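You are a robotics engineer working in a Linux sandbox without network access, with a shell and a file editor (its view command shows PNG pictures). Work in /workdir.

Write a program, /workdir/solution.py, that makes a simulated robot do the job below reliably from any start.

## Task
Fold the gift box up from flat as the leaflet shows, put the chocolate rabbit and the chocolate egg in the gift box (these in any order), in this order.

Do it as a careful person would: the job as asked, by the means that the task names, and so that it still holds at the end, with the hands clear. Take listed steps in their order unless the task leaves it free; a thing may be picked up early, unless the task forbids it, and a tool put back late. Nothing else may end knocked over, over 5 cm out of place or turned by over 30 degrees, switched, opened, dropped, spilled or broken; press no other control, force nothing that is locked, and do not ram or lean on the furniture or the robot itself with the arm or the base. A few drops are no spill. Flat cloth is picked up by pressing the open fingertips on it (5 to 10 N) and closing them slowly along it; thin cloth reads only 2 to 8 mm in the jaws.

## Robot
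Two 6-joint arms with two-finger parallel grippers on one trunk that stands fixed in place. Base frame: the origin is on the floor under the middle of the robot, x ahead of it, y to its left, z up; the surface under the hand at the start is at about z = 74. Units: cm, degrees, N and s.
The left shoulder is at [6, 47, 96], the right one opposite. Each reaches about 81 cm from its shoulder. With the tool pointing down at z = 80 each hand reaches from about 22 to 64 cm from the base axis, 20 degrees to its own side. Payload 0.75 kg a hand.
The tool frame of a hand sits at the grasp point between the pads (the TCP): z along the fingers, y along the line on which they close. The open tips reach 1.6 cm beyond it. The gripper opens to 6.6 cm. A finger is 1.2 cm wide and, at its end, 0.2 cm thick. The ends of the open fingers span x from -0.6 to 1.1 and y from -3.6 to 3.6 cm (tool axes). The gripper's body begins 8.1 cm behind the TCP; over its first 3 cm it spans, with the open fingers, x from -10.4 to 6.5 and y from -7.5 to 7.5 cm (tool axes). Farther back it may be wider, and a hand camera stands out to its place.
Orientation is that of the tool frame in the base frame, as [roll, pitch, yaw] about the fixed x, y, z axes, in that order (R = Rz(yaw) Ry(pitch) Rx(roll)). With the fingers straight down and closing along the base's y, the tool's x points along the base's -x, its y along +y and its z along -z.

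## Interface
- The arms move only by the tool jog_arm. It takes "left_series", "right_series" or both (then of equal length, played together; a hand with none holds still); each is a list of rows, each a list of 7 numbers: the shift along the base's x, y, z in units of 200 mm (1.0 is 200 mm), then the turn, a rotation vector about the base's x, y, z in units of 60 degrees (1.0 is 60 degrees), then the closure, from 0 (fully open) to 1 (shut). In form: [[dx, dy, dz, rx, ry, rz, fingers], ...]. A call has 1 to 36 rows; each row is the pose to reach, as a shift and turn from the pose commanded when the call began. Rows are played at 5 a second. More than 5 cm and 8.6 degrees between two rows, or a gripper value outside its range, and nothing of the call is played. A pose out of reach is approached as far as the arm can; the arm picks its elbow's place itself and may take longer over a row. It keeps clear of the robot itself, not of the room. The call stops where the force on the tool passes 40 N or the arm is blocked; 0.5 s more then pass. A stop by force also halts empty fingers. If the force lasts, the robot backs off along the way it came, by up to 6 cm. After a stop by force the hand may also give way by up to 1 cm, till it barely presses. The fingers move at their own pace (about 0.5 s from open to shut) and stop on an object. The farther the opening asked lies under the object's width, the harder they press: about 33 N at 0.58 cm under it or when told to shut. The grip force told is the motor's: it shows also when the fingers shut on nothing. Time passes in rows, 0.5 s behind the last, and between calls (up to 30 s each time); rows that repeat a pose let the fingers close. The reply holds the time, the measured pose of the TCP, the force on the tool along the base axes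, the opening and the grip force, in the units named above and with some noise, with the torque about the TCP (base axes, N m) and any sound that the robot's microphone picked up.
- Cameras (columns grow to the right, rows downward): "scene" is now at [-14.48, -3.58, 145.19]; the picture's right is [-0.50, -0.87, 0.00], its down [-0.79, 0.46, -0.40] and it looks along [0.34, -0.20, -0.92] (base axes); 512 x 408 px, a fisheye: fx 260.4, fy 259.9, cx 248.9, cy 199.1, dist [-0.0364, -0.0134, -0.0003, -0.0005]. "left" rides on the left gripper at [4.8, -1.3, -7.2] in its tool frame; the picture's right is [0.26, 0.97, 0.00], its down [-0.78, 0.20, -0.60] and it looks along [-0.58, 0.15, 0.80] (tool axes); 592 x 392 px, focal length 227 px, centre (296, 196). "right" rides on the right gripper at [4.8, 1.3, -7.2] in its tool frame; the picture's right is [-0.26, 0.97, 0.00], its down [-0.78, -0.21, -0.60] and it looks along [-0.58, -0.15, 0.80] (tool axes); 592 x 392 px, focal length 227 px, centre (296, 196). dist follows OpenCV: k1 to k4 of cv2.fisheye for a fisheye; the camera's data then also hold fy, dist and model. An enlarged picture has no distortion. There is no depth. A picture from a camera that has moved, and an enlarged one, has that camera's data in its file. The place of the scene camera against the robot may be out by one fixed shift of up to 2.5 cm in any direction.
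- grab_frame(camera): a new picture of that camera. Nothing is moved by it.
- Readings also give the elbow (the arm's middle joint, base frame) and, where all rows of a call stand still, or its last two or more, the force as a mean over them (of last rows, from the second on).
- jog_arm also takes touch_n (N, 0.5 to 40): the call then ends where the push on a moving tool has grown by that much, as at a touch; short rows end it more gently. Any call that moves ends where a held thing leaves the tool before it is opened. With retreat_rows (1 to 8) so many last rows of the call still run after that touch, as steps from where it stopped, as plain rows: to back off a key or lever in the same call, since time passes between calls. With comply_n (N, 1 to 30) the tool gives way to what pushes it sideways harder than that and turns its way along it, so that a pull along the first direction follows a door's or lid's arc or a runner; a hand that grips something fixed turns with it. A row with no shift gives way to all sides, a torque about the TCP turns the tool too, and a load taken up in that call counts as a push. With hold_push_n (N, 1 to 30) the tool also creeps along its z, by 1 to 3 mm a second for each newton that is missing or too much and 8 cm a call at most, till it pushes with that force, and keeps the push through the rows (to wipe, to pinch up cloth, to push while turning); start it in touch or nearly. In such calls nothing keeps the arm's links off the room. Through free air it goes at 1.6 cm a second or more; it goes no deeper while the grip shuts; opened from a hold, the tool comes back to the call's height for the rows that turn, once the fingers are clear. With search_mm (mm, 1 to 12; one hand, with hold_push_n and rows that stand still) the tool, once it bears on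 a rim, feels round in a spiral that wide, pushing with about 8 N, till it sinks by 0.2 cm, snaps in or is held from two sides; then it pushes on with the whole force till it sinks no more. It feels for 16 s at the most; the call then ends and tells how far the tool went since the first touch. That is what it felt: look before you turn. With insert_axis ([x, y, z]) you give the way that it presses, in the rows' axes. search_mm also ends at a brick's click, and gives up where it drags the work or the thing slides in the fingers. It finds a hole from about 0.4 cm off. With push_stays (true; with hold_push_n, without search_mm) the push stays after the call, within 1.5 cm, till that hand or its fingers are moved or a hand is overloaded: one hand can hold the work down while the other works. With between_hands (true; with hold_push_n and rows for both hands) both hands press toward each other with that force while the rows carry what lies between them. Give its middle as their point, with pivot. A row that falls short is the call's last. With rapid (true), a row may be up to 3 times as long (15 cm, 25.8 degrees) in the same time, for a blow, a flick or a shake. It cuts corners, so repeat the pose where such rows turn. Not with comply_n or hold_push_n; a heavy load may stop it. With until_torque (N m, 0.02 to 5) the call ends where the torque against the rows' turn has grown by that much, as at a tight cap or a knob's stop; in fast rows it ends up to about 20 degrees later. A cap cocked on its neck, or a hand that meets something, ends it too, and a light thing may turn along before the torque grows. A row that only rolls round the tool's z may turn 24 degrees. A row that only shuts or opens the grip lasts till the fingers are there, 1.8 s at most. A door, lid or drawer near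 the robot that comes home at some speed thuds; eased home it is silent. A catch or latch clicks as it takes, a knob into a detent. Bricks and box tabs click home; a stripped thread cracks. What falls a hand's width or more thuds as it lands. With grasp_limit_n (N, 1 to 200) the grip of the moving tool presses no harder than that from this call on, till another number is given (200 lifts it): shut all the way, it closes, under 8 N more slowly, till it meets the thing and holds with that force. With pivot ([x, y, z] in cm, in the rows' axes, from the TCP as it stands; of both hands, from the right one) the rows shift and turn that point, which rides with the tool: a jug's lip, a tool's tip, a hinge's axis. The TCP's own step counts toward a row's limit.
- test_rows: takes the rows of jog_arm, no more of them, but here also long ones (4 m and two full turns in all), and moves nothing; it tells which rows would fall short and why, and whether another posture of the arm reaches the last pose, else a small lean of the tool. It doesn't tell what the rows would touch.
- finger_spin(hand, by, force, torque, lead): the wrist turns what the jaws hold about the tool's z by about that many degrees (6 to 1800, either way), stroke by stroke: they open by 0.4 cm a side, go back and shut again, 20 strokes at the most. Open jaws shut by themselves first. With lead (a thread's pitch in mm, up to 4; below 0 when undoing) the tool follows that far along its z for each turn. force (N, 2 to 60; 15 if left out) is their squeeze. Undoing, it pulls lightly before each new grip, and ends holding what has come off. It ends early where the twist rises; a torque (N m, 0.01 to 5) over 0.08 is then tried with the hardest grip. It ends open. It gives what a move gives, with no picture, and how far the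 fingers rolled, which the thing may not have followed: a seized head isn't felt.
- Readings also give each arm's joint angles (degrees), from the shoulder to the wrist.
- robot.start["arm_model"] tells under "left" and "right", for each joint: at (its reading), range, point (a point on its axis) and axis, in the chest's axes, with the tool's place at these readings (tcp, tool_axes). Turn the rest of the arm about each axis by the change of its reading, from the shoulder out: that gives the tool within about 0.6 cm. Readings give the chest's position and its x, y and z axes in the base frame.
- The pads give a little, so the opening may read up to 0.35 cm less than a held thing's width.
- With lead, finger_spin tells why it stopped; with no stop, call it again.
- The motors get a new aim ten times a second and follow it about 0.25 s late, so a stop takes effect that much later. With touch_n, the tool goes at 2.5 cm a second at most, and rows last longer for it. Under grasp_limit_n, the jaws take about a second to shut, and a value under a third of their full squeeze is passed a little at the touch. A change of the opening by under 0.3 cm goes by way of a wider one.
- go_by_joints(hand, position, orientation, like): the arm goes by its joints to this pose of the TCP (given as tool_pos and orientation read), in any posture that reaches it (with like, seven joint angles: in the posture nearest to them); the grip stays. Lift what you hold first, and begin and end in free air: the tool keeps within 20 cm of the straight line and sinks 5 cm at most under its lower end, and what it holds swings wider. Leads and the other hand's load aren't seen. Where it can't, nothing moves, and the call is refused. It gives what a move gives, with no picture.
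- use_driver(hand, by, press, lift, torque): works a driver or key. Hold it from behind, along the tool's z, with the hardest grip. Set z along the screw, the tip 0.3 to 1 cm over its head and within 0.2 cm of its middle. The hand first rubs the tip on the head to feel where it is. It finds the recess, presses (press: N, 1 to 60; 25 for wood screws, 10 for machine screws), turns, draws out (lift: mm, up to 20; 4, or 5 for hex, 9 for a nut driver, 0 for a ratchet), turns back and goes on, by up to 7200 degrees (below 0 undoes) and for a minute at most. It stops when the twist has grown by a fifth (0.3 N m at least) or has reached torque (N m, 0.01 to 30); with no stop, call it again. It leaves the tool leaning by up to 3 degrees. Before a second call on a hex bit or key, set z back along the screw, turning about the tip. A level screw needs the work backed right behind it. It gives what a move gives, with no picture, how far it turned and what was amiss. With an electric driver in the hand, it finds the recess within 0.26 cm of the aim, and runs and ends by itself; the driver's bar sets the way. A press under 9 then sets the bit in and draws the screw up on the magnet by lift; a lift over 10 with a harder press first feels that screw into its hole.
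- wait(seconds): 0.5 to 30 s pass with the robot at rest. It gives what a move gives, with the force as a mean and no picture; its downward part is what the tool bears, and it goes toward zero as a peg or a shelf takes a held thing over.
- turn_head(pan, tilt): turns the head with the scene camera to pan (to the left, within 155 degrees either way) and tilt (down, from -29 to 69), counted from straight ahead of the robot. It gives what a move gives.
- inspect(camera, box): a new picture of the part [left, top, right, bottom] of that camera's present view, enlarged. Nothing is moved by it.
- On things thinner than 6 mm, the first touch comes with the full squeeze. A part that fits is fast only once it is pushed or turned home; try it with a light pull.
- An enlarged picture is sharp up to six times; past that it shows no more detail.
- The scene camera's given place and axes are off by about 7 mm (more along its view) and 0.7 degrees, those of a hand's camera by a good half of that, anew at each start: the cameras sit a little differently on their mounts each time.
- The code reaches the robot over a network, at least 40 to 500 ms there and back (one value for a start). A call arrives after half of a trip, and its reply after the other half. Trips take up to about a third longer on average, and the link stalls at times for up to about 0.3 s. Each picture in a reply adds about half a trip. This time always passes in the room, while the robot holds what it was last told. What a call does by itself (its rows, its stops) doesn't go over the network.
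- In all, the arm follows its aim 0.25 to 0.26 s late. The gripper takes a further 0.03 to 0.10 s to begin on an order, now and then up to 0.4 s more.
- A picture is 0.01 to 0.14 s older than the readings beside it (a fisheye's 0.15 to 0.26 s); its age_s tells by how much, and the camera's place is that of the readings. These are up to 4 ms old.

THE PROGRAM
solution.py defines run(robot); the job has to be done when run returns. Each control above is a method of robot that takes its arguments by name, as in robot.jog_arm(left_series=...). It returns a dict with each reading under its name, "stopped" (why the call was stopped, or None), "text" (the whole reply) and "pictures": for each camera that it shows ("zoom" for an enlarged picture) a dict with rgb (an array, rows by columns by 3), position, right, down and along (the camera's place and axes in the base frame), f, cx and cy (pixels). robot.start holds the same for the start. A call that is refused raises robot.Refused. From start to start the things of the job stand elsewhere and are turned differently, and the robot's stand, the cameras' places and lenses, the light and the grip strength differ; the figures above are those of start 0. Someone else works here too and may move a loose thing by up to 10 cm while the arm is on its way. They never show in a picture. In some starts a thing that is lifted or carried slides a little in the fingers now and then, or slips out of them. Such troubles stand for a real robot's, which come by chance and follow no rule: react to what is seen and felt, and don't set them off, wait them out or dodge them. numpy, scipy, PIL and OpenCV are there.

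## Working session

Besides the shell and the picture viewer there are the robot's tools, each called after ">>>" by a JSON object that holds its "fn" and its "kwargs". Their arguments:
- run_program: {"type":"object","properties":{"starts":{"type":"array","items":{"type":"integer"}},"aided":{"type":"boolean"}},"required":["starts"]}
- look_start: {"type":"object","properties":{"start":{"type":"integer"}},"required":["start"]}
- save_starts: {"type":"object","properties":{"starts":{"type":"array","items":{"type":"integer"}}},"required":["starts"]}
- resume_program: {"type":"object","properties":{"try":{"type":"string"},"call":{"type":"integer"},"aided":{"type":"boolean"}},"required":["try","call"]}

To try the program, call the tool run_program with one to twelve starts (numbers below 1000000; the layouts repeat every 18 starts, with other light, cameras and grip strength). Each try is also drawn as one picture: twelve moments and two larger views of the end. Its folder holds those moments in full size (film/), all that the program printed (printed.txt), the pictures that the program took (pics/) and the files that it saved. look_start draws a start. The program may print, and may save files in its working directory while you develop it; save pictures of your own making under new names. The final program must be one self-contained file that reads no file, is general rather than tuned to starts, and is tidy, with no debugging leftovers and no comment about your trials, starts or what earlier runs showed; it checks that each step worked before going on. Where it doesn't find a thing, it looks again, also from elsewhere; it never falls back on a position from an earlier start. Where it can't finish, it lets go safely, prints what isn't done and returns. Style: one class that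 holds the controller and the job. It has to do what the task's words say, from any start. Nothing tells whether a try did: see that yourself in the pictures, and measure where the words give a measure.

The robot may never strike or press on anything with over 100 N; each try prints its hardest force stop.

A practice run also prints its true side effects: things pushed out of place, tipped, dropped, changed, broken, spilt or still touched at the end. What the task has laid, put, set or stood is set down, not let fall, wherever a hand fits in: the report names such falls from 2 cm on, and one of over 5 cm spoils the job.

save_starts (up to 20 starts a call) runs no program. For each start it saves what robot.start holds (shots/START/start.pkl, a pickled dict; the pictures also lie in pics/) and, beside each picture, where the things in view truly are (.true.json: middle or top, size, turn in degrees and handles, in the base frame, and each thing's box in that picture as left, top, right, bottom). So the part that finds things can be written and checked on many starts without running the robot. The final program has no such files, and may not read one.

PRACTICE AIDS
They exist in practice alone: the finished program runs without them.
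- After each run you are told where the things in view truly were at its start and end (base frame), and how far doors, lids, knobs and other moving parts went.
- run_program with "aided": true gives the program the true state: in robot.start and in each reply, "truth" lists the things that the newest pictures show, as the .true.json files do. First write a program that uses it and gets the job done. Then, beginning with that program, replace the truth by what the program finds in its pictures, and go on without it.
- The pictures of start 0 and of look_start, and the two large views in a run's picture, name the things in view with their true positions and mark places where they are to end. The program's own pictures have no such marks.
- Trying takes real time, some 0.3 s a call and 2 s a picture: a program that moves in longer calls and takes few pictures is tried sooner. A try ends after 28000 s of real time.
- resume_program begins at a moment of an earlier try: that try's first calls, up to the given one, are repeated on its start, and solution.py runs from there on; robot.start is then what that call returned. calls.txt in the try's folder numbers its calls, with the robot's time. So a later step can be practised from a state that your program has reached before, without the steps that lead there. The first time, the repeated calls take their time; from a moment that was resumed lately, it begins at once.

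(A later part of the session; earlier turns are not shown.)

```bash
cd /workdir && cat dev/p3_motion.py
```

```text
class GiftBoxRobot:
    """The controller of the two arms and the job."""

    def __init__(self, robot):
        self.robot = robot
        self.reading = robot.start
        self.hands = {k: self.new_hand(NAMES[k]) for k in SIDES}
        self.scene = None  # the scene camera's data with the head turned to the work
        self.scene_shift = np.zeros(3)
        self.picture = None  # the newest close picture of the box
        self.middle, self.yaw = np.array([WORK_X, 0.0, TABLE]), 0.0
        self.leaflet = None
        self.folds = {**{(name, k): 0 for name in ("wall", "end", "flap") for k in SIDES},
                      **{("ear", k, side): 0 for k in SIDES for side in SIDES}}
        self.things = {}  # the chocolates as they were last seen
        self.worker = LEFT  # the hand that works while the other one holds the box
        self.carrying = False
        self.clicks = 0
        self.resync()

    # ------------------------------------------------------------ moving the arms

    def new_hand(self, name):
        model, chest = self.reading["arm_model"][name], np.array(self.reading["chest position"])
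        axis = np.array(model["axis"])[JOINTS]
        u, _, v = np.linalg.svd(np.array(model["tool_axes"]).T)
        arm = SimpleNamespace(at=np.array(model["at"])[JOINTS], range=np.array(model["range"])[JOINTS],
                              point=np.array(model["point"])[JOINTS] + chest, tcp=model["tcp"] + chest,
                              axis=axis / np.linalg.norm(axis, axis=1, keepdims=True), axes=u @ v)
        return SimpleNamespace(name=name, arm=arm, point=TIP, opening=OPEN,
                               error=np.zeros(3), twist=np.eye(3), mount=np.zeros(3), mount_turn=np.zeros(3))

    def call(self, control, **arguments):
        try:
            reply = getattr(self.robot, control)(**arguments)
        except self.robot.Refused as refusal:
            self.resync(False)
            raise RuntimeError(f"{control} was refused: {refusal}") from refusal
        self.reading = {**self.reading, **reply}
        self.clicks += sum(line.count("click") for line in reply["text"].splitlines() if line.startswith("heard"))
        return reply

    def read_pose(self, k):
        name = NAMES[k]
        axes = Rotation.from_euler("xyz", self.reading[name + "_orientation"], degrees=True).as_matrix()
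        return np.array(self.reading[name + "_tool_pos"]), axes

    def read_joints(self, k):
        guess = np.array(self.reading[NAMES[k] + "_joint angles"])[JOINTS]
        return inverse(self.hands[k].arm, *self.read_pose(k), guess)[0]

    def width(self, k):
        return self.reading[NAMES[k] + "_grip_width"]

    def tip(self, k):
        """Where the hand's working point has got to."""
        hand, (tcp, axes) = self.hands[k], self.read_pose(k)
        return tcp + hand.error + axes @ hand.twist @ hand.point

    def aim(self, k):
        """Where the hand's working point is meant to be."""
        hand = self.hands[k]
        return hand.tcp + hand.axes @ hand.point

    def rest_command(self, k):
        """The command that the robot holds after it has stopped a call."""
        arm, q = self.hands[k].arm, self.read_joints(k)
        return forward(arm, q + sag(arm, q) + BAND * AT_REST)[:2]

    def resync(self, stopped=True):
        """Go on from where the hands are; only a stop changes the pose that the robot holds them at."""
        for k, hand in self.hands.items():
            tcp, axes = self.read_pose(k)
            hand.tcp, hand.axes, hand.q = tcp + hand.error, axes @ hand.twist, self.read_joints(k)
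            hand.drag, hand.push = AT_REST.copy(), np.zeros(3)
            if stopped:
                hand.sent, hand.trim, hand.gain = self.rest_command(k), np.zeros(3), 1

    def joints_for(self, k, tcp, axes):
        hand = self.hands[k]
        return inverse(hand.arm, tcp - hand.error, axes @ hand.twist.T, hand.q)

    def plan(self, k, way, step, degrees):
        """Fine steps (TCP, axes, opening) through waypoints (point, axes, opening); None keeps a value."""
        hand = self.hands[k]
        point, (tilt, spin), opening = self.aim(k), tilt_and_spin(hand.axes), hand.opening
        steps = []
        for waypoint in way:
            target, axes, width = (*waypoint, None, None)[:3]
            target = point if target is None else np.asarray(target, float)
            new_tilt, new_spin = (tilt, spin) if axes is None else tilt_and_spin(axes)
            opening = opening if width is None else width
            angle = np.hypot(np.linalg.norm(new_tilt - tilt), new_spin - spin)
            count = max(1, int(np.ceil(max(np.linalg.norm(target - point) / step, angle / degrees) - 1e-6)))
            for part in np.arange(1, count + 1) / count:
                axes = oriented(tilt + (new_tilt - tilt) * part, spin + (new_spin - spin) * part)
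                steps.append((point + (target - point) * part - axes @ hand.point, axes, opening))
            point, tilt, spin = target, new_tilt, new_spin
        return steps

    def commands(self, k, steps, pushes, loading):
        """What to ask of the soft joints so that the hand follows the steps and exerts the pushes.

        Each joint is led by its sag, by its friction band in the way it moves (or, when loading,
        in the way it pushes) and by the torque that the push needs.
        """
        hand, rows = self.hands[k], []
        for (tcp, axes, opening), push in zip(steps, pushes):
            q, reached = self.joints_for(k, tcp, axes)
            if not reached:
                self.resync(False)
                raise RuntimeError(f"the {hand.name} hand does not reach that far")
            jacobian = forward(hand.arm, q)[2]
            lever = 0.573 * jacobian[:3] + np.cross(jacobian[3:].T, axes @ hand.point / 100).T
            strain = lever.T @ push / STIFFNESS
            hand.drag = np.clip(strain / 0.2 if loading else hand.drag + (q - hand.q) / 0.08, -1, 1)
            hand.q, hand.tcp, hand.axes, hand.push = q, tcp, axes, push
            tcp, axes, _ = forward(hand.arm, q + sag(hand.arm, q) + BAND * hand.drag + strain)
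            rows.append((tcp + hand.trim, axes, opening))
        return rows

    def within_limits(self, series):
        """The same series with rows put in wherever a step is longer than the robot takes."""
        last = {k: self.hands[k].sent for k in series}
        result = {k: [] for k in series}
        for rows in zip(*series.values()):
            moves = {k: (row[0] - last[k][0], turn_of(row[1] @ last[k][1].T)) for k, row in zip(series, rows)}
            count = max(int(max(np.linalg.norm(shift) / 4.8, np.linalg.norm(angle) / 8.3)) + 1
                        for shift, angle in moves.values())
            for (k, (shift, angle)), row in zip(moves.items(), rows):
                result[k] += [(last[k][0] + shift * part, turn(angle * part) @ last[k][1], row[2])
                              for part in np.arange(1, count + 1) / count]
                last[k] = row
        return result

    def play(self, series, **options):
        """Send series of commands to the robot; raises RuntimeError if it stops short of their end."""
        slips = 0
        while any(series.values()):
            series = self.within_limits(series)
            rows = {NAMES[k] + "_series": [
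                [*map(float, (tcp - self.hands[k].sent[0]) / 20),
                 *map(float, turn_of(axes @ self.hands[k].sent[1].T) / 60), float(1 - opening / OPEN)]
                for tcp, axes, opening in series[k][:36]] for k in series}
            reply = self.call("jog_arm", **rows, **options)
            stop, played = reply["stopped"], 36
            if stop and "held thing" in stop and slips < 4 and not self.carrying:
                # Card that shifts in the jaws ends the call like this: take the rows up again.
                slips, row = slips + 1, re.search(r"row (\d+)", stop)
                played, count = max(0, int(row.group(1)) - 2) if row else 0, len(next(iter(series.values())))
                for k, hand in self.hands.items():
                    series.setdefault(k, [(*hand.sent, hand.opening)] * count)
                    hand.sent, hand.gain = (self.rest_command(k)[0] + hand.trim, self.rest_command(k)[1]), 1
            else:
                for k in series:
                    *self.hands[k].sent, self.hands[k].opening = series[k][:played][-1]
                if stop or "short" in reply["text"]:
                    self.resync("commanded pose is now" in reply["text"])
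                    raise RuntimeError(stop or "a hand fell short of its pose")
            series = {k: commands[played:] for k, commands in series.items()}

    def drive(self, ways, pushes=None, step=2.5, degrees=5.5, dwell=0, loading=False, free=False, **options):
        """Move hands along ways in the base frame while their pushes change to the given ones.

        A push is one force, reached at the end, or a force for each step.
        A move through free air also trims away what the hand still misses by.
        """
        series = {}
        for k, way in ways.items():
            steps = self.plan(k, way, step, degrees)
            steps += steps[-1:] * (2 if free else dwell)
            old = self.hands[k].push
            new = np.asarray((pushes or {}).get(k, old), float)
            if new.ndim == 1:
                new = np.linspace(old, new, len(steps) + 1)[1:]
            series[k] = self.commands(k, steps, [*new, *[new[-1]] * len(steps)], loading)
        count = max(map(len, series.values()))
        self.play({k: rows + rows[-1:] * (count - len(rows)) for k, rows in series.items()}, **options)
        for k in ways if free else ():
            hand = self.hands[k]
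            hand.trim = hand.trim + hand.gain * np.clip(self.aim(k) - self.tip(k), -1.2, 1.2)
            hand.gain = 0.5

    def touch(self, sides, surface=None):
        """Let the fingertips bear lightly on what is under them; a known surface corrects the hands' heights."""
        self.drive({k: [(None,)] * 3 for k in sides}, {k: -5 * Z for k in sides}, loading=True)
        for k in sides:
            hand, (tcp, axes) = self.hands[k], self.read_pose(k)
            if surface is not None:
                ends = [[TIP[0] + x, y * (hand.opening / 2 + 0.2), TIP[2]] for x in (-0.6, 0.6) for y in (-1, 1)]
                lowest = (tcp + hand.error + ends @ (axes @ hand.twist).T)[:, 2].min()
                hand.error = hand.error + Z * np.clip(TABLE + surface - lowest, -0.6, 0.6)
            hand.tcp = np.r_[hand.tcp[:2], tcp[2] + hand.error[2]]
            hand.q = self.joints_for(k, hand.tcp, hand.axes)[0]

    def bear_down(self, k, force):
        """Press with a force, and leave the joints in the middle of their friction so that they keep it."""
        self.drive({k: [(None,)] * 4}, {k: -force * Z}, loading=True)
        self.hands[k].drag = np.zeros(6)
        self.drive({k: [(None,)]})

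    def set_jaws(self, k, opening, rows=3, **options):
        self.drive({k: [(None, None, opening)] * rows}, **options)

    # ------------------------------------------------------------ moving about the box

    def own_axes(self, k):
        return turn(Z * self.yaw) * [k, k, 1]

    def spot(self, k, *place):
        return self.middle + self.own_axes(k) @ place

    def own(self, k, point):
        return (point - self.middle) @ self.own_axes(k)

    def facing(self, k, lean_x, lean_y, spin):
        return turn(Z * self.yaw) @ turn(Y * k * lean_x) @ turn(-X * k * lean_y) @ turn(Z * k * spin) @ DOWN

    def way(self, k, *points):
        """Waypoints from points (x, y, z[, attitude[, opening]]) in the hand's own coordinates."""
        points = [(*point, None, None) for point in points]
        return [(self.spot(k, *p[:3]), p[3] and self.facing(k, *p[3]), p[4]) for p in points]

    def work(self, k, *points, push=None, brace=None, **options):
        """Move one hand in its own coordinates; brace is a new push for the other hand, in that one's."""
        ways, pushes = {k: self.way(k, *points)}, {}
        if push is not None:
            pushes[k] = np.array(push) @ self.own_axes(k).T
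        if brace is not None:
            ways[-k], pushes[-k] = [(None,)] * min(3, len(points)), self.own_axes(-k) @ brace
        self.drive(ways, pushes, **options)

    def line_up(self, k, attitude, opening=OPEN):
        """Turn the working hand to an attitude and the other one to hold the box, both well above it."""
        self.worker = k
        for hand in self.hands.values():
            hand.point = TIP
        self.drive({k: self.way(k, (0, 15, 11, attitude, opening)), -k: self.way(-k, (0, 11, 11, HOLDING, 0))},
                   degrees=7)
        self.confirm_box()

    def hold(self, k, x, y, attitude=HOLDING):
        """Pin the card to the table with the shut fingers."""
        self.work(k, (x, y, 8, attitude), (x, y, 1.5), free=True)
        self.work(k, (x, y, CARD + 0.15), step=0.5)
        self.touch([k], CARD)
        self.bear_down(k, 17)
        self.confirm_box()

    def feel_table(self, k, x, y):
        """Set the working fingertip on the table; gives the height at which it just clears it."""
        self.work(k, (x, y, 0.05), step=0.5)
        self.touch([k], 0)
        return self.aim(k)[2] - TABLE + 0.05

    def rise(self, height):
        """Take the pushes off and lift the hands straight up."""
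        ways = {k: [(None,)] * 2 for k in SIDES}
        if any(hand.push.any() for hand in self.hands.values()):
            self.drive(ways, {k: np.zeros(3) for k in SIDES})
        ways = {k: [(self.aim(k) + Z * (TABLE + height - self.aim(k)[2]),)] for k in SIDES
                if self.aim(k)[2] < TABLE + height - 0.5}
        if ways:
            self.drive(ways)

    def back_off(self):
        """Get clear of the work after a move was cut short: the working hand first, then the one that holds."""
        self.carrying = False
        for k in (self.worker, -self.worker) * 2:
            try:
                if k == self.worker:
                    self.set_jaws(k, min(OPEN, self.width(k) + 1.5), grasp_limit_n=200)
                self.drive({k: [(np.r_[self.aim(k)[:2], max(self.aim(k)[2], TABLE + 10)],)]}, {k: [np.zeros(3)]}, step=1.5)
            except RuntimeError as trouble:
                print(f"backing off: {trouble}")

    def stand_by(self):
        """Let go of the box and rest the hands beside it, where they hide nothing of it."""
        self.rise(9)
        ways = {}
        for k, hand in self.hands.items():
            hand.point = TIP
            x, y, z = self.own(k, self.aim(k))
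            ways[k] = self.way(k, (x / 2, max(y, 13), max(z, 12))) + [
                (np.array([WORK_X, WORK_Y + 21 * k, TABLE + 14]), oriented(-X * k * RESTING[1], 0))]
        self.drive(ways, step=3.5, degrees=7)

    def stand_aside(self):
        """Hold the hands high and wide apart, so that the scene camera sees the whole mat."""
        for hand in self.hands.values():
            hand.point = TIP
        self.rise(14)
        self.drive({k: [(np.array([33, 39 * k, TABLE + 27]), DOWN)] for k in SIDES}, step=3.5, degrees=7)

    def leaflet_gap(self, points):
        """How far points stay from the leaflet: a board 42 cm wide that leans back from its foot."""
        if self.leaflet is None:
            return np.inf
        foot, yaw = self.leaflet
        x, y, z = ((np.asarray(points) - foot) @ turn(Z * yaw)).T
        return np.max([z * sin(19) - x * cos(19), np.abs(y) - 21.5, z - 27, x - 20], 0).min()

    def clearance(self, k, point, axes, opening, balls=np.zeros((0, 4))):
        """The room that a hand with its tips at a point has from deck, leaflet and balls; -inf out of its reach."""
        hand, tcp = self.hands[k], point - axes @ TIP
        toward = tcp - hand.arm.point[0]
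        heading = -k * np.degrees(np.arctan2(toward[1], toward[0]))
        q, reached = inverse(hand.arm, tcp, axes, [heading, 25, 70, 0, 70, heading + k * tilt_and_spin(axes)[1]])
        if not reached or q[2] < 22 or np.abs(q[3:]).max() > 165:
            return -np.inf
        points = tcp + hand_shape(opening) @ axes.T
        return min(points[:, 0].min() - DECK, self.leaflet_gap(points), hand_gap(tcp, axes, opening, balls))

    # ------------------------------------------------------------ looking

    def zoom(self, middle, reach):
        """An enlarged scene picture of the table within a reach (along x, along y) of a point."""
        corners = [[middle[0] + a * reach[0], middle[1] + b * reach[1], TABLE + z]
                   for a in (-1, 0, 1) for b in (-1, 0, 1) for z in (0, 6)]
        pixels = project(moved_camera(self.scene, self.scene_shift), corners).clip(0, self.scene["rgb"].shape[1::-1])
        box = [int(value) for value in (*pixels.min(0), *pixels.max(0))]
        return moved_camera(self.call("inspect", camera="scene", box=box)["pictures"]["zoom"], self.scene_shift)

    def hand_picture(self, k):
        """A picture of the hand's camera, with the camera's place set right."""
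        hand = self.hands[k]
        picture = self.call("grab_frame", camera=hand.name)["pictures"][hand.name]
        tcp, axes = self.read_pose(k)
        rotation, tip = axes @ hand.mount_turn, tcp + axes @ TIP
        arm = picture["position"] - tip
        return moved_camera(picture, turn(rotation) @ arm - arm + axes @ hand.mount + hand.error, rotation)

    def spot_box(self, near):
        """Look for the box's floor near a place; gives the scale at which it shows, or None."""
        for _ in range(2):
            picture = self.zoom(near, (13, 22))
            dots = find_dots(picture, self.middle)
            if dots is None:
                return None
            self.middle, self.yaw, scale = floor_pose(picture, *dots)
            self.picture = picture
            if np.linalg.norm(self.middle[:2] - near[:2]) < 3:
                break
            near = self.middle
        return scale

    def glance(self):
        """Follow the box between the hands, if enough of its floor shows; tells whether it has moved far."""
        picture = self.zoom(self.middle, (11, 15))
        dots = find_dots(picture, self.middle)
        if dots is None:
            return False
        middle, yaw, _ = floor_pose(picture, *dots)
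        far = np.linalg.norm(middle - self.middle) > 1.5 or abs(yaw - self.yaw) > 8
        if far and len(dots[0]) < 11:
            return False
        self.middle, self.yaw = middle, yaw
        return far

    def confirm_box(self):
        if self.glance():
            raise RuntimeError("the box has moved")

    def locate_box(self):
        """Measure where the box lies; if it is not where it was, search the mat with the hands aside."""
        scale = self.spot_box(self.middle)
        if scale is None:
            self.stand_aside()
            for near in (self.middle, *[np.array([x, y]) for x in (34, 50) for y in (0, -22, 22)]):
                scale = scale or self.spot_box(near)
        if scale is None:
            raise RuntimeError("the box is nowhere to be seen")
        return scale

    def survey(self):
        """Find the box and the leaflet."""
        self.rise(29)
        self.stand_aside()
        self.call("turn_head", pan=0, tilt=55)
        self.scene = self.call("grab_frame", camera="scene")["pictures"]["scene"]
        self.scene_shift[2] = (self.scene["position"][2] - TABLE) * (1 / self.locate_box() - 1)
        self.locate_box()
        for reach in ((17, 40), (22, 48)):
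            self.leaflet = self.leaflet or find_leaflet(self.zoom((56, 0), reach))

    def view_errors(self, k):
        """Look at the dots at three spins; gives the camera's mount error and how the hand is shifted and turned."""
        pictures, poses, shifts, turns = [], [], [], []
        for spin in (90, 0, -90):
            views = [(self.middle + [x, k * y, 10], oriented(-X * k * lean, k * spin))
                     for y, lean in ((2, 22), (6, 22), (9, 30), (13, 32), (17, 32)) for x in (0, -3, 3, -7, 7)]
            view = next((view for view in views if self.clearance(k, *view, OPEN) > 1), None)
            if view is None:
                continue
            self.drive({k: [(view[0] + 3 * Z, view[1], OPEN), view]}, step=3.5, degrees=7, free=True)
            picture = self.hand_picture(k)
            found = find_dots(picture, self.middle)
            if found is None:
                continue
            pixels, dots = found[0], self.middle + found[1] @ turn(Z * self.yaw).T
            fit = least_squares(lambda x: (project(moved_camera(picture, x[:3], x[3:]), dots) - pixels).ravel(),
                                np.zeros(6), loss="soft_l1", f_scale=0.5)
            arm = self.tip(k) - picture["position"]
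            shift = fit.x[:3] + turn(fit.x[3:]) @ arm - arm
            if np.std(fit.fun) < 1.5 and np.linalg.norm(shift) < 5:
                pictures.append(picture)
                poses.append(self.read_pose(k))
                shifts.append(shift)
                turns.append(fit.x[3:] @ poses[-1][1])
        mount = mount_error(pictures, *poses[0]) if len(pictures) >= 2 else None
        if mount is None:
            return None
        return mount, np.mean([shift - axes @ mount for shift, (_, axes) in zip(shifts, poses)], 0), np.mean(turns, 0)

    def calibrate(self):
        """Tie the hands and their cameras to the scene camera by the dots that all of them see."""
        found = {}
        for k in SIDES:
            for _ in range(3):
                found[k], seen = self.view_errors(k), self.middle
                self.stand_aside()
                self.locate_box()
                if found[k] is not None and np.linalg.norm(self.middle - seen) < 0.3:
                    break
            else:
                raise RuntimeError(f"the {NAMES[k]} hand's camera does not see the box")
        offset = (found[LEFT][1] + found[RIGHT][1]) * [0.5, 0.5, 0]
        for k, hand in self.hands.items():
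            hand.mount, hand.error, hand.mount_turn = found[k][0], found[k][1] - offset, found[k][2]
            hand.twist = turn(Z * hand.mount_turn[2])
            hand.tcp, hand.axes = hand.tcp + hand.error, hand.axes @ hand.twist
        self.scene_shift, self.middle = self.scene_shift - offset, self.middle - offset
        if self.leaflet:
            self.leaflet = self.leaflet[0] - offset, self.leaflet[1]
```

```bash
cd /workdir && cat dev/p4_fold.py
```

```text
    # ------------------------------------------------------------ folding

    def drag(self, middle, yaw, force):
        """Slide the blank to a pose with a fingertip on each end wall or, once these are up, on the floor."""
        poses = [(self.middle + (middle - self.middle) * part, self.yaw + (yaw - self.yaw) * part)
                 for part in np.linspace(0, 1, int(max(np.linalg.norm(middle - self.middle),
                                                       abs(yaw - self.yaw) / 5)) + 2)]
        flat = all(self.folds["end", k] < 12 and self.folds["flap", k] < 55 for k in SIDES)
        y, lean, grips = (11.7, 20, [*product((0, 90), (0, 2.5, -2.5, 4.5, -4.5))]) if flat else (3.8, 26, [(90, 0)])
        tracks, axes = {}, {}
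        for k, hand in self.hands.items():
            options = [([place + turn(Z * angle) @ [x, y * k, CARD] for place, angle in poses],
                        turn(Z * (self.yaw + yaw) / 2 * (not flat)) @ oriented(-X * k * lean, k * spin)) for spin, x in grips]
            tracks[k], axes[k] = max(options, key=lambda option: min(
                1.5, *(self.clearance(k, option[0][end], option[1], 0) for end in (0, -1))))
            hand.point = TIP
        self.drive({k: [(tracks[k][0] + 12 * Z, axes[k], 0), (tracks[k][0] + 7 * Z,)] for k in SIDES}, degrees=7)
        self.drive({k: [(tracks[k][0] + 1.2 * Z,)] for k in SIDES}, free=True)
        self.confirm_box()
        self.drive({k: [(tracks[k][0],)] for k in SIDES}, step=0.5)
        self.touch(SIDES, CARD)
        # A shoulder that rises on the way takes some of the push off the fingertip.
        rising = {k: self.joints_for(k, tracks[k][-1] - axes[k] @ TIP, axes[k])[0][1] < self.hands[k].q[1] for k in SIDES}
        self.drive({k: [(None,)] * 2 for k in SIDES}, {k: -force * Z for k in SIDES}, loading=True)
        self.drive({k: [(np.r_[point[:2], self.aim(k)[2]],) for point in tracks[k][1:]] for k in SIDES},
                   {k: [-(force + 6 * rising[k]) * Z] for k in SIDES}, dwell=2)
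        self.middle, self.yaw = middle, yaw

    def crease(self, k):
        """Pin the other long wall and tip the blank up by the edge of this one, which loosens the crease there."""
        def arc(angle):
            return -HALF_WIDTH + 16.95 * cos(angle), 0.8, table + 16.95 * sin(angle)

        def along(angle):
            return -9 * cos(angle - 6), 0, -9 * sin(angle - 6)

        self.line_up(k, (10, 25, -90))
        self.hands[k].point = (0.6, OPEN / 2, 1.6)
        self.work(k, (12.1, 2.8, 8), (11.9, 0.8, 1.5), free=True)
        lean = max(range(0, -13, -3), key=lambda lean: min(0.7, self.clearance(
            -k, self.spot(-k, 7.6, 0.8, CARD), self.facing(-k, lean, *HOLDING[1:]), 0)))
        self.hold(-k, 7.6, 0.8, (lean, *HOLDING[1:]))
        table = self.feel_table(k, 11.8, 0.8)
        self.work(k, arc(0), push=[(-1, 0, 0), (-2, 0, 0), (-4, 0, -1)], step=0.35)
        self.work(k, *[arc(0)] * 4, push=(-9, 0, -1), brace=(-2.7, 0, -17))
        for angles in ((1, 2, 3.5, 5, 7, 9), (11, 13.5, 16, 18.5, 21), (24, 27, 30, 33, 36, 36)):
            self.work(k, *map(arc, angles), push=along(angles[-1]), step=1)
        self.work(k, *map(arc, (32, 28, 24, 20)), push=(-3, 0, 0), step=2)
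        self.work(k, (12.1, 0.8, 4), push=(0, 0, 0), brace=(0, 0, -10), step=1)

    def raise_wall(self, k):
        """Get a fingertip under the loosened long wall and lay it far over, so that it stays upright."""
        def edge(angle, under):
            return 6 + WALL * cos(angle), 3, WALL * sin(angle) - under

        def face(angle, radius=4.0):
            return (HALF_WIDTH + radius * cos(angle) + 0.2 * sin(angle), 3,
                    0.15 + radius * sin(angle) - 0.2 * cos(angle))

        self.line_up(k, (11, 28, -90))
        self.hands[k].point = (0.6, OPEN / 2, 1.6)
        self.work(k, (12, 5, 8), (12, 3, 1.5), free=True)
        self.hold(-k, 0.7, 1.5)
        table = self.feel_table(k, 12, 3)
        self.work(k, (11.8, 3, table + 0.05), (10.8, 3, table + 0.05), push=[(0, 0, 0)], step=0.6)
        self.work(k, edge(15, 0.85), edge(20, 0.9), push=(-6, 0, 1), brace=(-2, 0, -17), step=0.7)
        self.work(k, *map(edge, (30, 40, 50, 60, 70), (1.0, 1.1, 1.2, 1.4, 1.5)), push=(-4, 0, 0), step=0.7)
        self.work(k, *map(face, (90, 100, 110, 120, 130, 138), (3.2, 3.5, 3.8, 4, 4, 4)), push=(-3, 0, -3.5), step=0.7)
        self.work(k, face(150), push=(-4.5, 0, -7), step=0.2, dwell=2)
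        self.call("wait", seconds=10)
        self.folds["wall", k] = 90
        self.work(k, *map(face, range(130, 79, -10)), (9, 3, 3.5), push=(0, 0, 0), brace=(0, 0, -10), step=1)
        self.work(k, (9, 5, 8))

    def loosen_flap(self, k):
        """Press a fingertip against the end flap's edge and lift it, so that it stays a little off the table."""
        def at(*places):
            return [(0, y, table + z) for y, z in places]

        self.line_up(k, (0, 10, 0))
        self.hands[k].point = (0.25, k * OPEN / 2, 1.6)
        self.work(k, (0, 20.3, 9), (0, 20.3, 1.5), free=True)
        self.hold(-k, 0, 3.3)
        table = self.feel_table(k, 0, 20.2)
        self.work(k, *at((19.2, 0)), push=[(0, -1, 0), (0, -2, 0), (0, -4, -1)], step=0.35)
        self.work(k, *at(*[(19.2, 0)] * 4), push=(0, -9.5, -1), brace=(0, -3.5, -17))
        edge, angles = self.own(k, self.tip(k))[1], (2, 5, 9, 14, 20, 26, 32, 38)
        self.work(k, *at(*((edge - 5.2 + 5.2 * cos(a), 5.2 * sin(a)) for a in angles)),
                  push=[(0, -9.5 * cos(a - 12), -9.5 * sin(a - 12)) for a in angles], step=1, dwell=10)
        self.work(k, *at((19.5, 3.2)), push=(0, 0, 0), brace=(0, 0, -10))

    def bend_flap(self, k):
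        """Pin the end wall and push the loosened flap up from below, so that the crease next to the wall gives."""
        self.rise(8)
        self.hands[k].point = (0.25, k * 1.1, 1.6)
        self.work(k, (0, 20.6, 8, (0, 30, 0), 2.2), (0, 20.6, 1.5), free=True)
        self.hold(-k, 0, -10.6, (0, 35, 90))
        table = self.feel_table(k, 0, 20.4)
        self.work(k, (0, 20.2, table + 0.1), (0, 18.5, table + 0.2), push=[(0, 0, 0), (0, -2, 0)], step=0.5)
        for y, z in ((18.1, 1.4), (17.3, 2.4), (16.3, 3.1), (15.4, 3.2), (14.6, 3.1), (13.9, 3.1)):
            self.work(k, (0, y, table + z), push=(0, -2.5, 0), step=0.5)
        self.call("wait", seconds=10)
        self.work(k, (0, 15.4, 2.9), (0, 17, 2.3), (0, 20, 2), (0, 21, 4), push=(0, 0, 0), step=1)

    def fold_ears(self, k, walls):
        """Take each named ear of this end between the jaws and sweep it far into the box."""
        def at(x, y, z, lean):
            return x * side, y, z, (lean * side, 15, 90)

        self.line_up(k, (0, 15, 90), 3.6)
        self.hold(-k, 0, 3)
        for side in walls:
            self.hands[k].point = (0, -1.8 * side, 1.6)
            self.work(k, at(9.3, 12.8, 8, 0), at(9.3, 12.8, 1.4, 0), free=True)
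            for places in ([(6.3, 12.9, 14)], [(4.2, 12.2, 14)], [(2.9, 10.3, 8)], [(2.9, 8, 0), (4, 6.3, -6)],
                           [(5.1, 5.8, -8)]):
                self.work(k, *(at(x, y, 1.4, lean) for x, y, lean in places), step=1, degrees=3, dwell=1)
            self.call("wait", seconds=1)
            self.folds["ear", k, side] = 90
            self.work(k, at(4, 6.5, 1.5, -5), at(2.9, 8.5, 1.6, 0), at(2.9, 11.5, 2, 0), at(2.9, 12.5, 8, 0), step=1.5)

    def right_walls(self, k):
        """Push both long walls in, and then the ears of this end, until they stand straight."""
        self.line_up(k, (0, 15, 90), 4.5)
        self.hold(-k, 0, 3)
        for side in SIDES:
            self.hands[k].point = (0, -2.25 * side, 1.6)
            self.work(k, (9.8 * side, 4, 8), (9.8 * side, 4, 3.5))
            self.work(k, (6.4 * side, 4, 3.5), step=1, dwell=1)
            self.work(k, (8.5 * side, 4, 3.5), (8.5 * side, 4, 8))
        self.hands[k].point = TIP
        self.work(k, (0, 12.3, 7.5, (0, 10, 90), OPEN), (0, 12.3, 3), free=True)
        self.work(k, (0, 9.0, 3), step=0.7, dwell=1)
        self.work(k, (0, 11.5, 3), (0, 11.5, 8))

    def curl_flap(self, k):
        """Get a fingertip under the bent flap and lay it far over, so that it stays upright."""
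        def at(lean, *places):
            return [(0, y, z, (0, lean, 0)) for y, z in places]

        def face(*angles):
            return [(TOP_HINGE + 3.1 * cos(a) + 0.15 * sin(a), 0.15 + 3.1 * sin(a) - 0.15 * cos(a)) for a in angles]

        self.line_up(k, (0, 14, 0))
        self.hands[k].point = (0.25, k * OPEN / 2, 1.6)
        self.work(k, (0, 20, 9), (0, 19.6, 1.3), free=True)
        self.hold(-k, 0, 3.3)
        self.work(k, *at(14, (18, 1.3), (17.2, 1.8)), push=(0, -1, 0), step=0.6)
        self.work(k, *at(14, (16.2, 2.3)), push=(0, -2, 0), step=0.6)
        self.work(k, *at(14, (15.3, 2.7)), push=(0, -3, 0), step=0.6)
        self.work(k, *at(14, (14.3, 2.9)), push=(0, -3, 0), step=0.6)
        self.work(k, *at(15, *face(105, 120)), push=(0, -2, -2), step=0.7, dwell=2)
        self.work(k, *at(22, *face(135)), push=(0, -2, -3), step=0.7, dwell=2)
        self.work(k, *at(22, *face(145, 155)), push=(0, -1.5, -4), step=0.7, dwell=2)
        self.call("wait", seconds=8)
        self.work(k, *at(22, *face(135, 120, 105, 90), (16, 3.5)), push=(0, 0, 0), step=1)

    def lift_end(self, k):
        """Grip the curled panel and lift the end wall by it, which loosens the wall's crease."""
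        def at(angle):
            lean = -angle / 2
            return (0, HALF_LENGTH + WALL * cos(angle) + 2.05 * sin(lean),
                    0.15 + WALL * sin(angle) + 2.05 * cos(lean), (0, lean, 0))

        self.work(k, (0, TOP_HINGE, 7, UPRIGHT, 4), (0, TOP_HINGE, 5))
        self.work(k, (0, TOP_HINGE, 2.2, UPRIGHT), free=True)
        self.set_jaws(k, 0, rows=4, grasp_limit_n=200)
        self.folds["end", k] = 20
        self.work(k, *map(at, (8, 16, 24, 32, 40)), push=(0, -1, 3), step=1, dwell=10)
        self.work(k, at(32), at(24), push=(0, 0, 0), step=1)
        self.set_jaws(k, 5.3)

    def roll_end(self, k):
        """Raise the end wall with the outer finger and hold it there, while the inner one rolls the flap in."""
        def outer(y, z, lean=38, opening=OPEN):
            return 0, y - opening / 2 * cos(lean), z + opening / 2 * sin(lean), (0, lean, 0), opening

        def face(angle, radius):
            return outer(HALF_LENGTH + radius * cos(angle) + 0.2 * sin(angle),
                         0.15 + radius * sin(angle) - 0.2 * cos(angle))

        if self.folds["end", k] < 32:
            self.work(k, outer(15.5, 4, 10), outer(15.8, 2))
            self.work(k, outer(15.5, 0.5), free=True)
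            self.work(k, outer(13.2, 0.5), outer(12.4, 1.5), push=(0, -2, 1), step=0.7)
        else:
            self.work(k, outer(15, 7), outer(14.2, 2), free=True)
        self.work(k, *map(face, (40, 50, 60, 70, 78), (3.5, 3.6, 3.7, 3.8, 3.9)), push=(0, -3, 0), step=0.7, dwell=1)
        self.work(k, outer(9.35, 4.1), push=(0, -4, 0), step=0.3, dwell=3)
        self.work(k, *(outer(9.35, 4.1, 38 - 1.25 * i, OPEN - 0.41 * i) for i in range(1, 9)), step=0.15, dwell=1)
        opening = self.hands[k].opening
        self.work(k, *(outer(9.35, 4.2, lean, opening) for lean in (21, 14)), push=(0, -3.5, -1.5), degrees=2.5, dwell=1)
        self.work(k, *(outer(9.35, 4.1, lean, opening) for lean in (7, 0)), push=(0, -3, -3.5), degrees=2.5, dwell=1)
        self.work(k, outer(9.35, 3, 0, opening), push=(0, -2, -4), step=0.25, dwell=1)
        self.work(k, outer(9.35, 2, 0, opening), push=(0, -1.5, -3.5), step=0.25, dwell=1)
        self.work(k, outer(9.35, 1.8, 0, 2.9), outer(9.35, 1.6, 0, 2.5), push=(0, -1, -2), step=0.12, dwell=1)
        self.work(k, outer(9.35, 1.5, 0, 2.1), outer(9.35, 1.5, 0, 1.7), push=(0, -1, -1), step=0.12, dwell=1)

    def latch(self, k):
        """Pinch the double wall at its foot and ease the pinch while drawing it down: its tabs click into the slots."""
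        clicks = self.clicks
        for _ in range(3):
            self.work(k, (0, 8.95, 1.5, UPRIGHT, 0), push=(0, 0, 0), step=0.15, dwell=5, grasp_limit_n=200)
            for height, squeeze, press in ((1.1, 9, 9), (0.8, 5, 7), (0.6, 3, 4)):
                self.work(k, (0, 8.95, height), push=[(0, 0, -press)], step=0.08, dwell=3, grasp_limit_n=squeeze)
            self.set_jaws(k, 2.6, grasp_limit_n=200)
            if self.clicks > clicks:
                break
            self.work(k, (0, 8.5, 2.2), (0, 8.5, 1.5), push=[(0, 0, 0)], free=True)
        self.work(k, (0, 9, 8.5), push=[(0, 0, 0)])

    def bring_box(self, place):
        """Have the box lie at a place (x, y, yaw), within that place's margins."""
        for attempt in range(5):
            if (-place.short < self.middle[0] - place.x < place.beyond and abs(self.middle[1] - place.y) < place.aside
                    and abs(self.yaw - place.yaw) < place.askew):
                return
            self.drag(np.array([place.x, place.y, TABLE]), place.yaw + 0.05 * (place.yaw - self.yaw), 11 + attempt)
            self.stand_by()
            self.locate_box()
        raise RuntimeError("the blank does not slide into place")

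    def wall_place(self, near):
        """Where to work on a long wall: the far one is reached in front of the leaflet, the near one over the deck."""
        def gap(x):
            return self.leaflet_gap([[x, WORK_Y + y, TABLE] for y in (-3, 3, 9)])

        x = 36.8 if near else next((x for x in np.arange(34.5, 30, -0.25) if gap(x + 16) > 0), 30.25)
        tight = self.leaflet_gap([[x + 17, WORK_Y + y, TABLE] for y in (-15, 0, 15)]) < 1
        return SimpleNamespace(x=x, y=WORK_Y, yaw=np.clip(self.leaflet[1], -8, 8) if tight else 0,
                               short=0.8 if near else 1.5, beyond=1.6 if near else 0.8, aside=2.5, askew=5)
```

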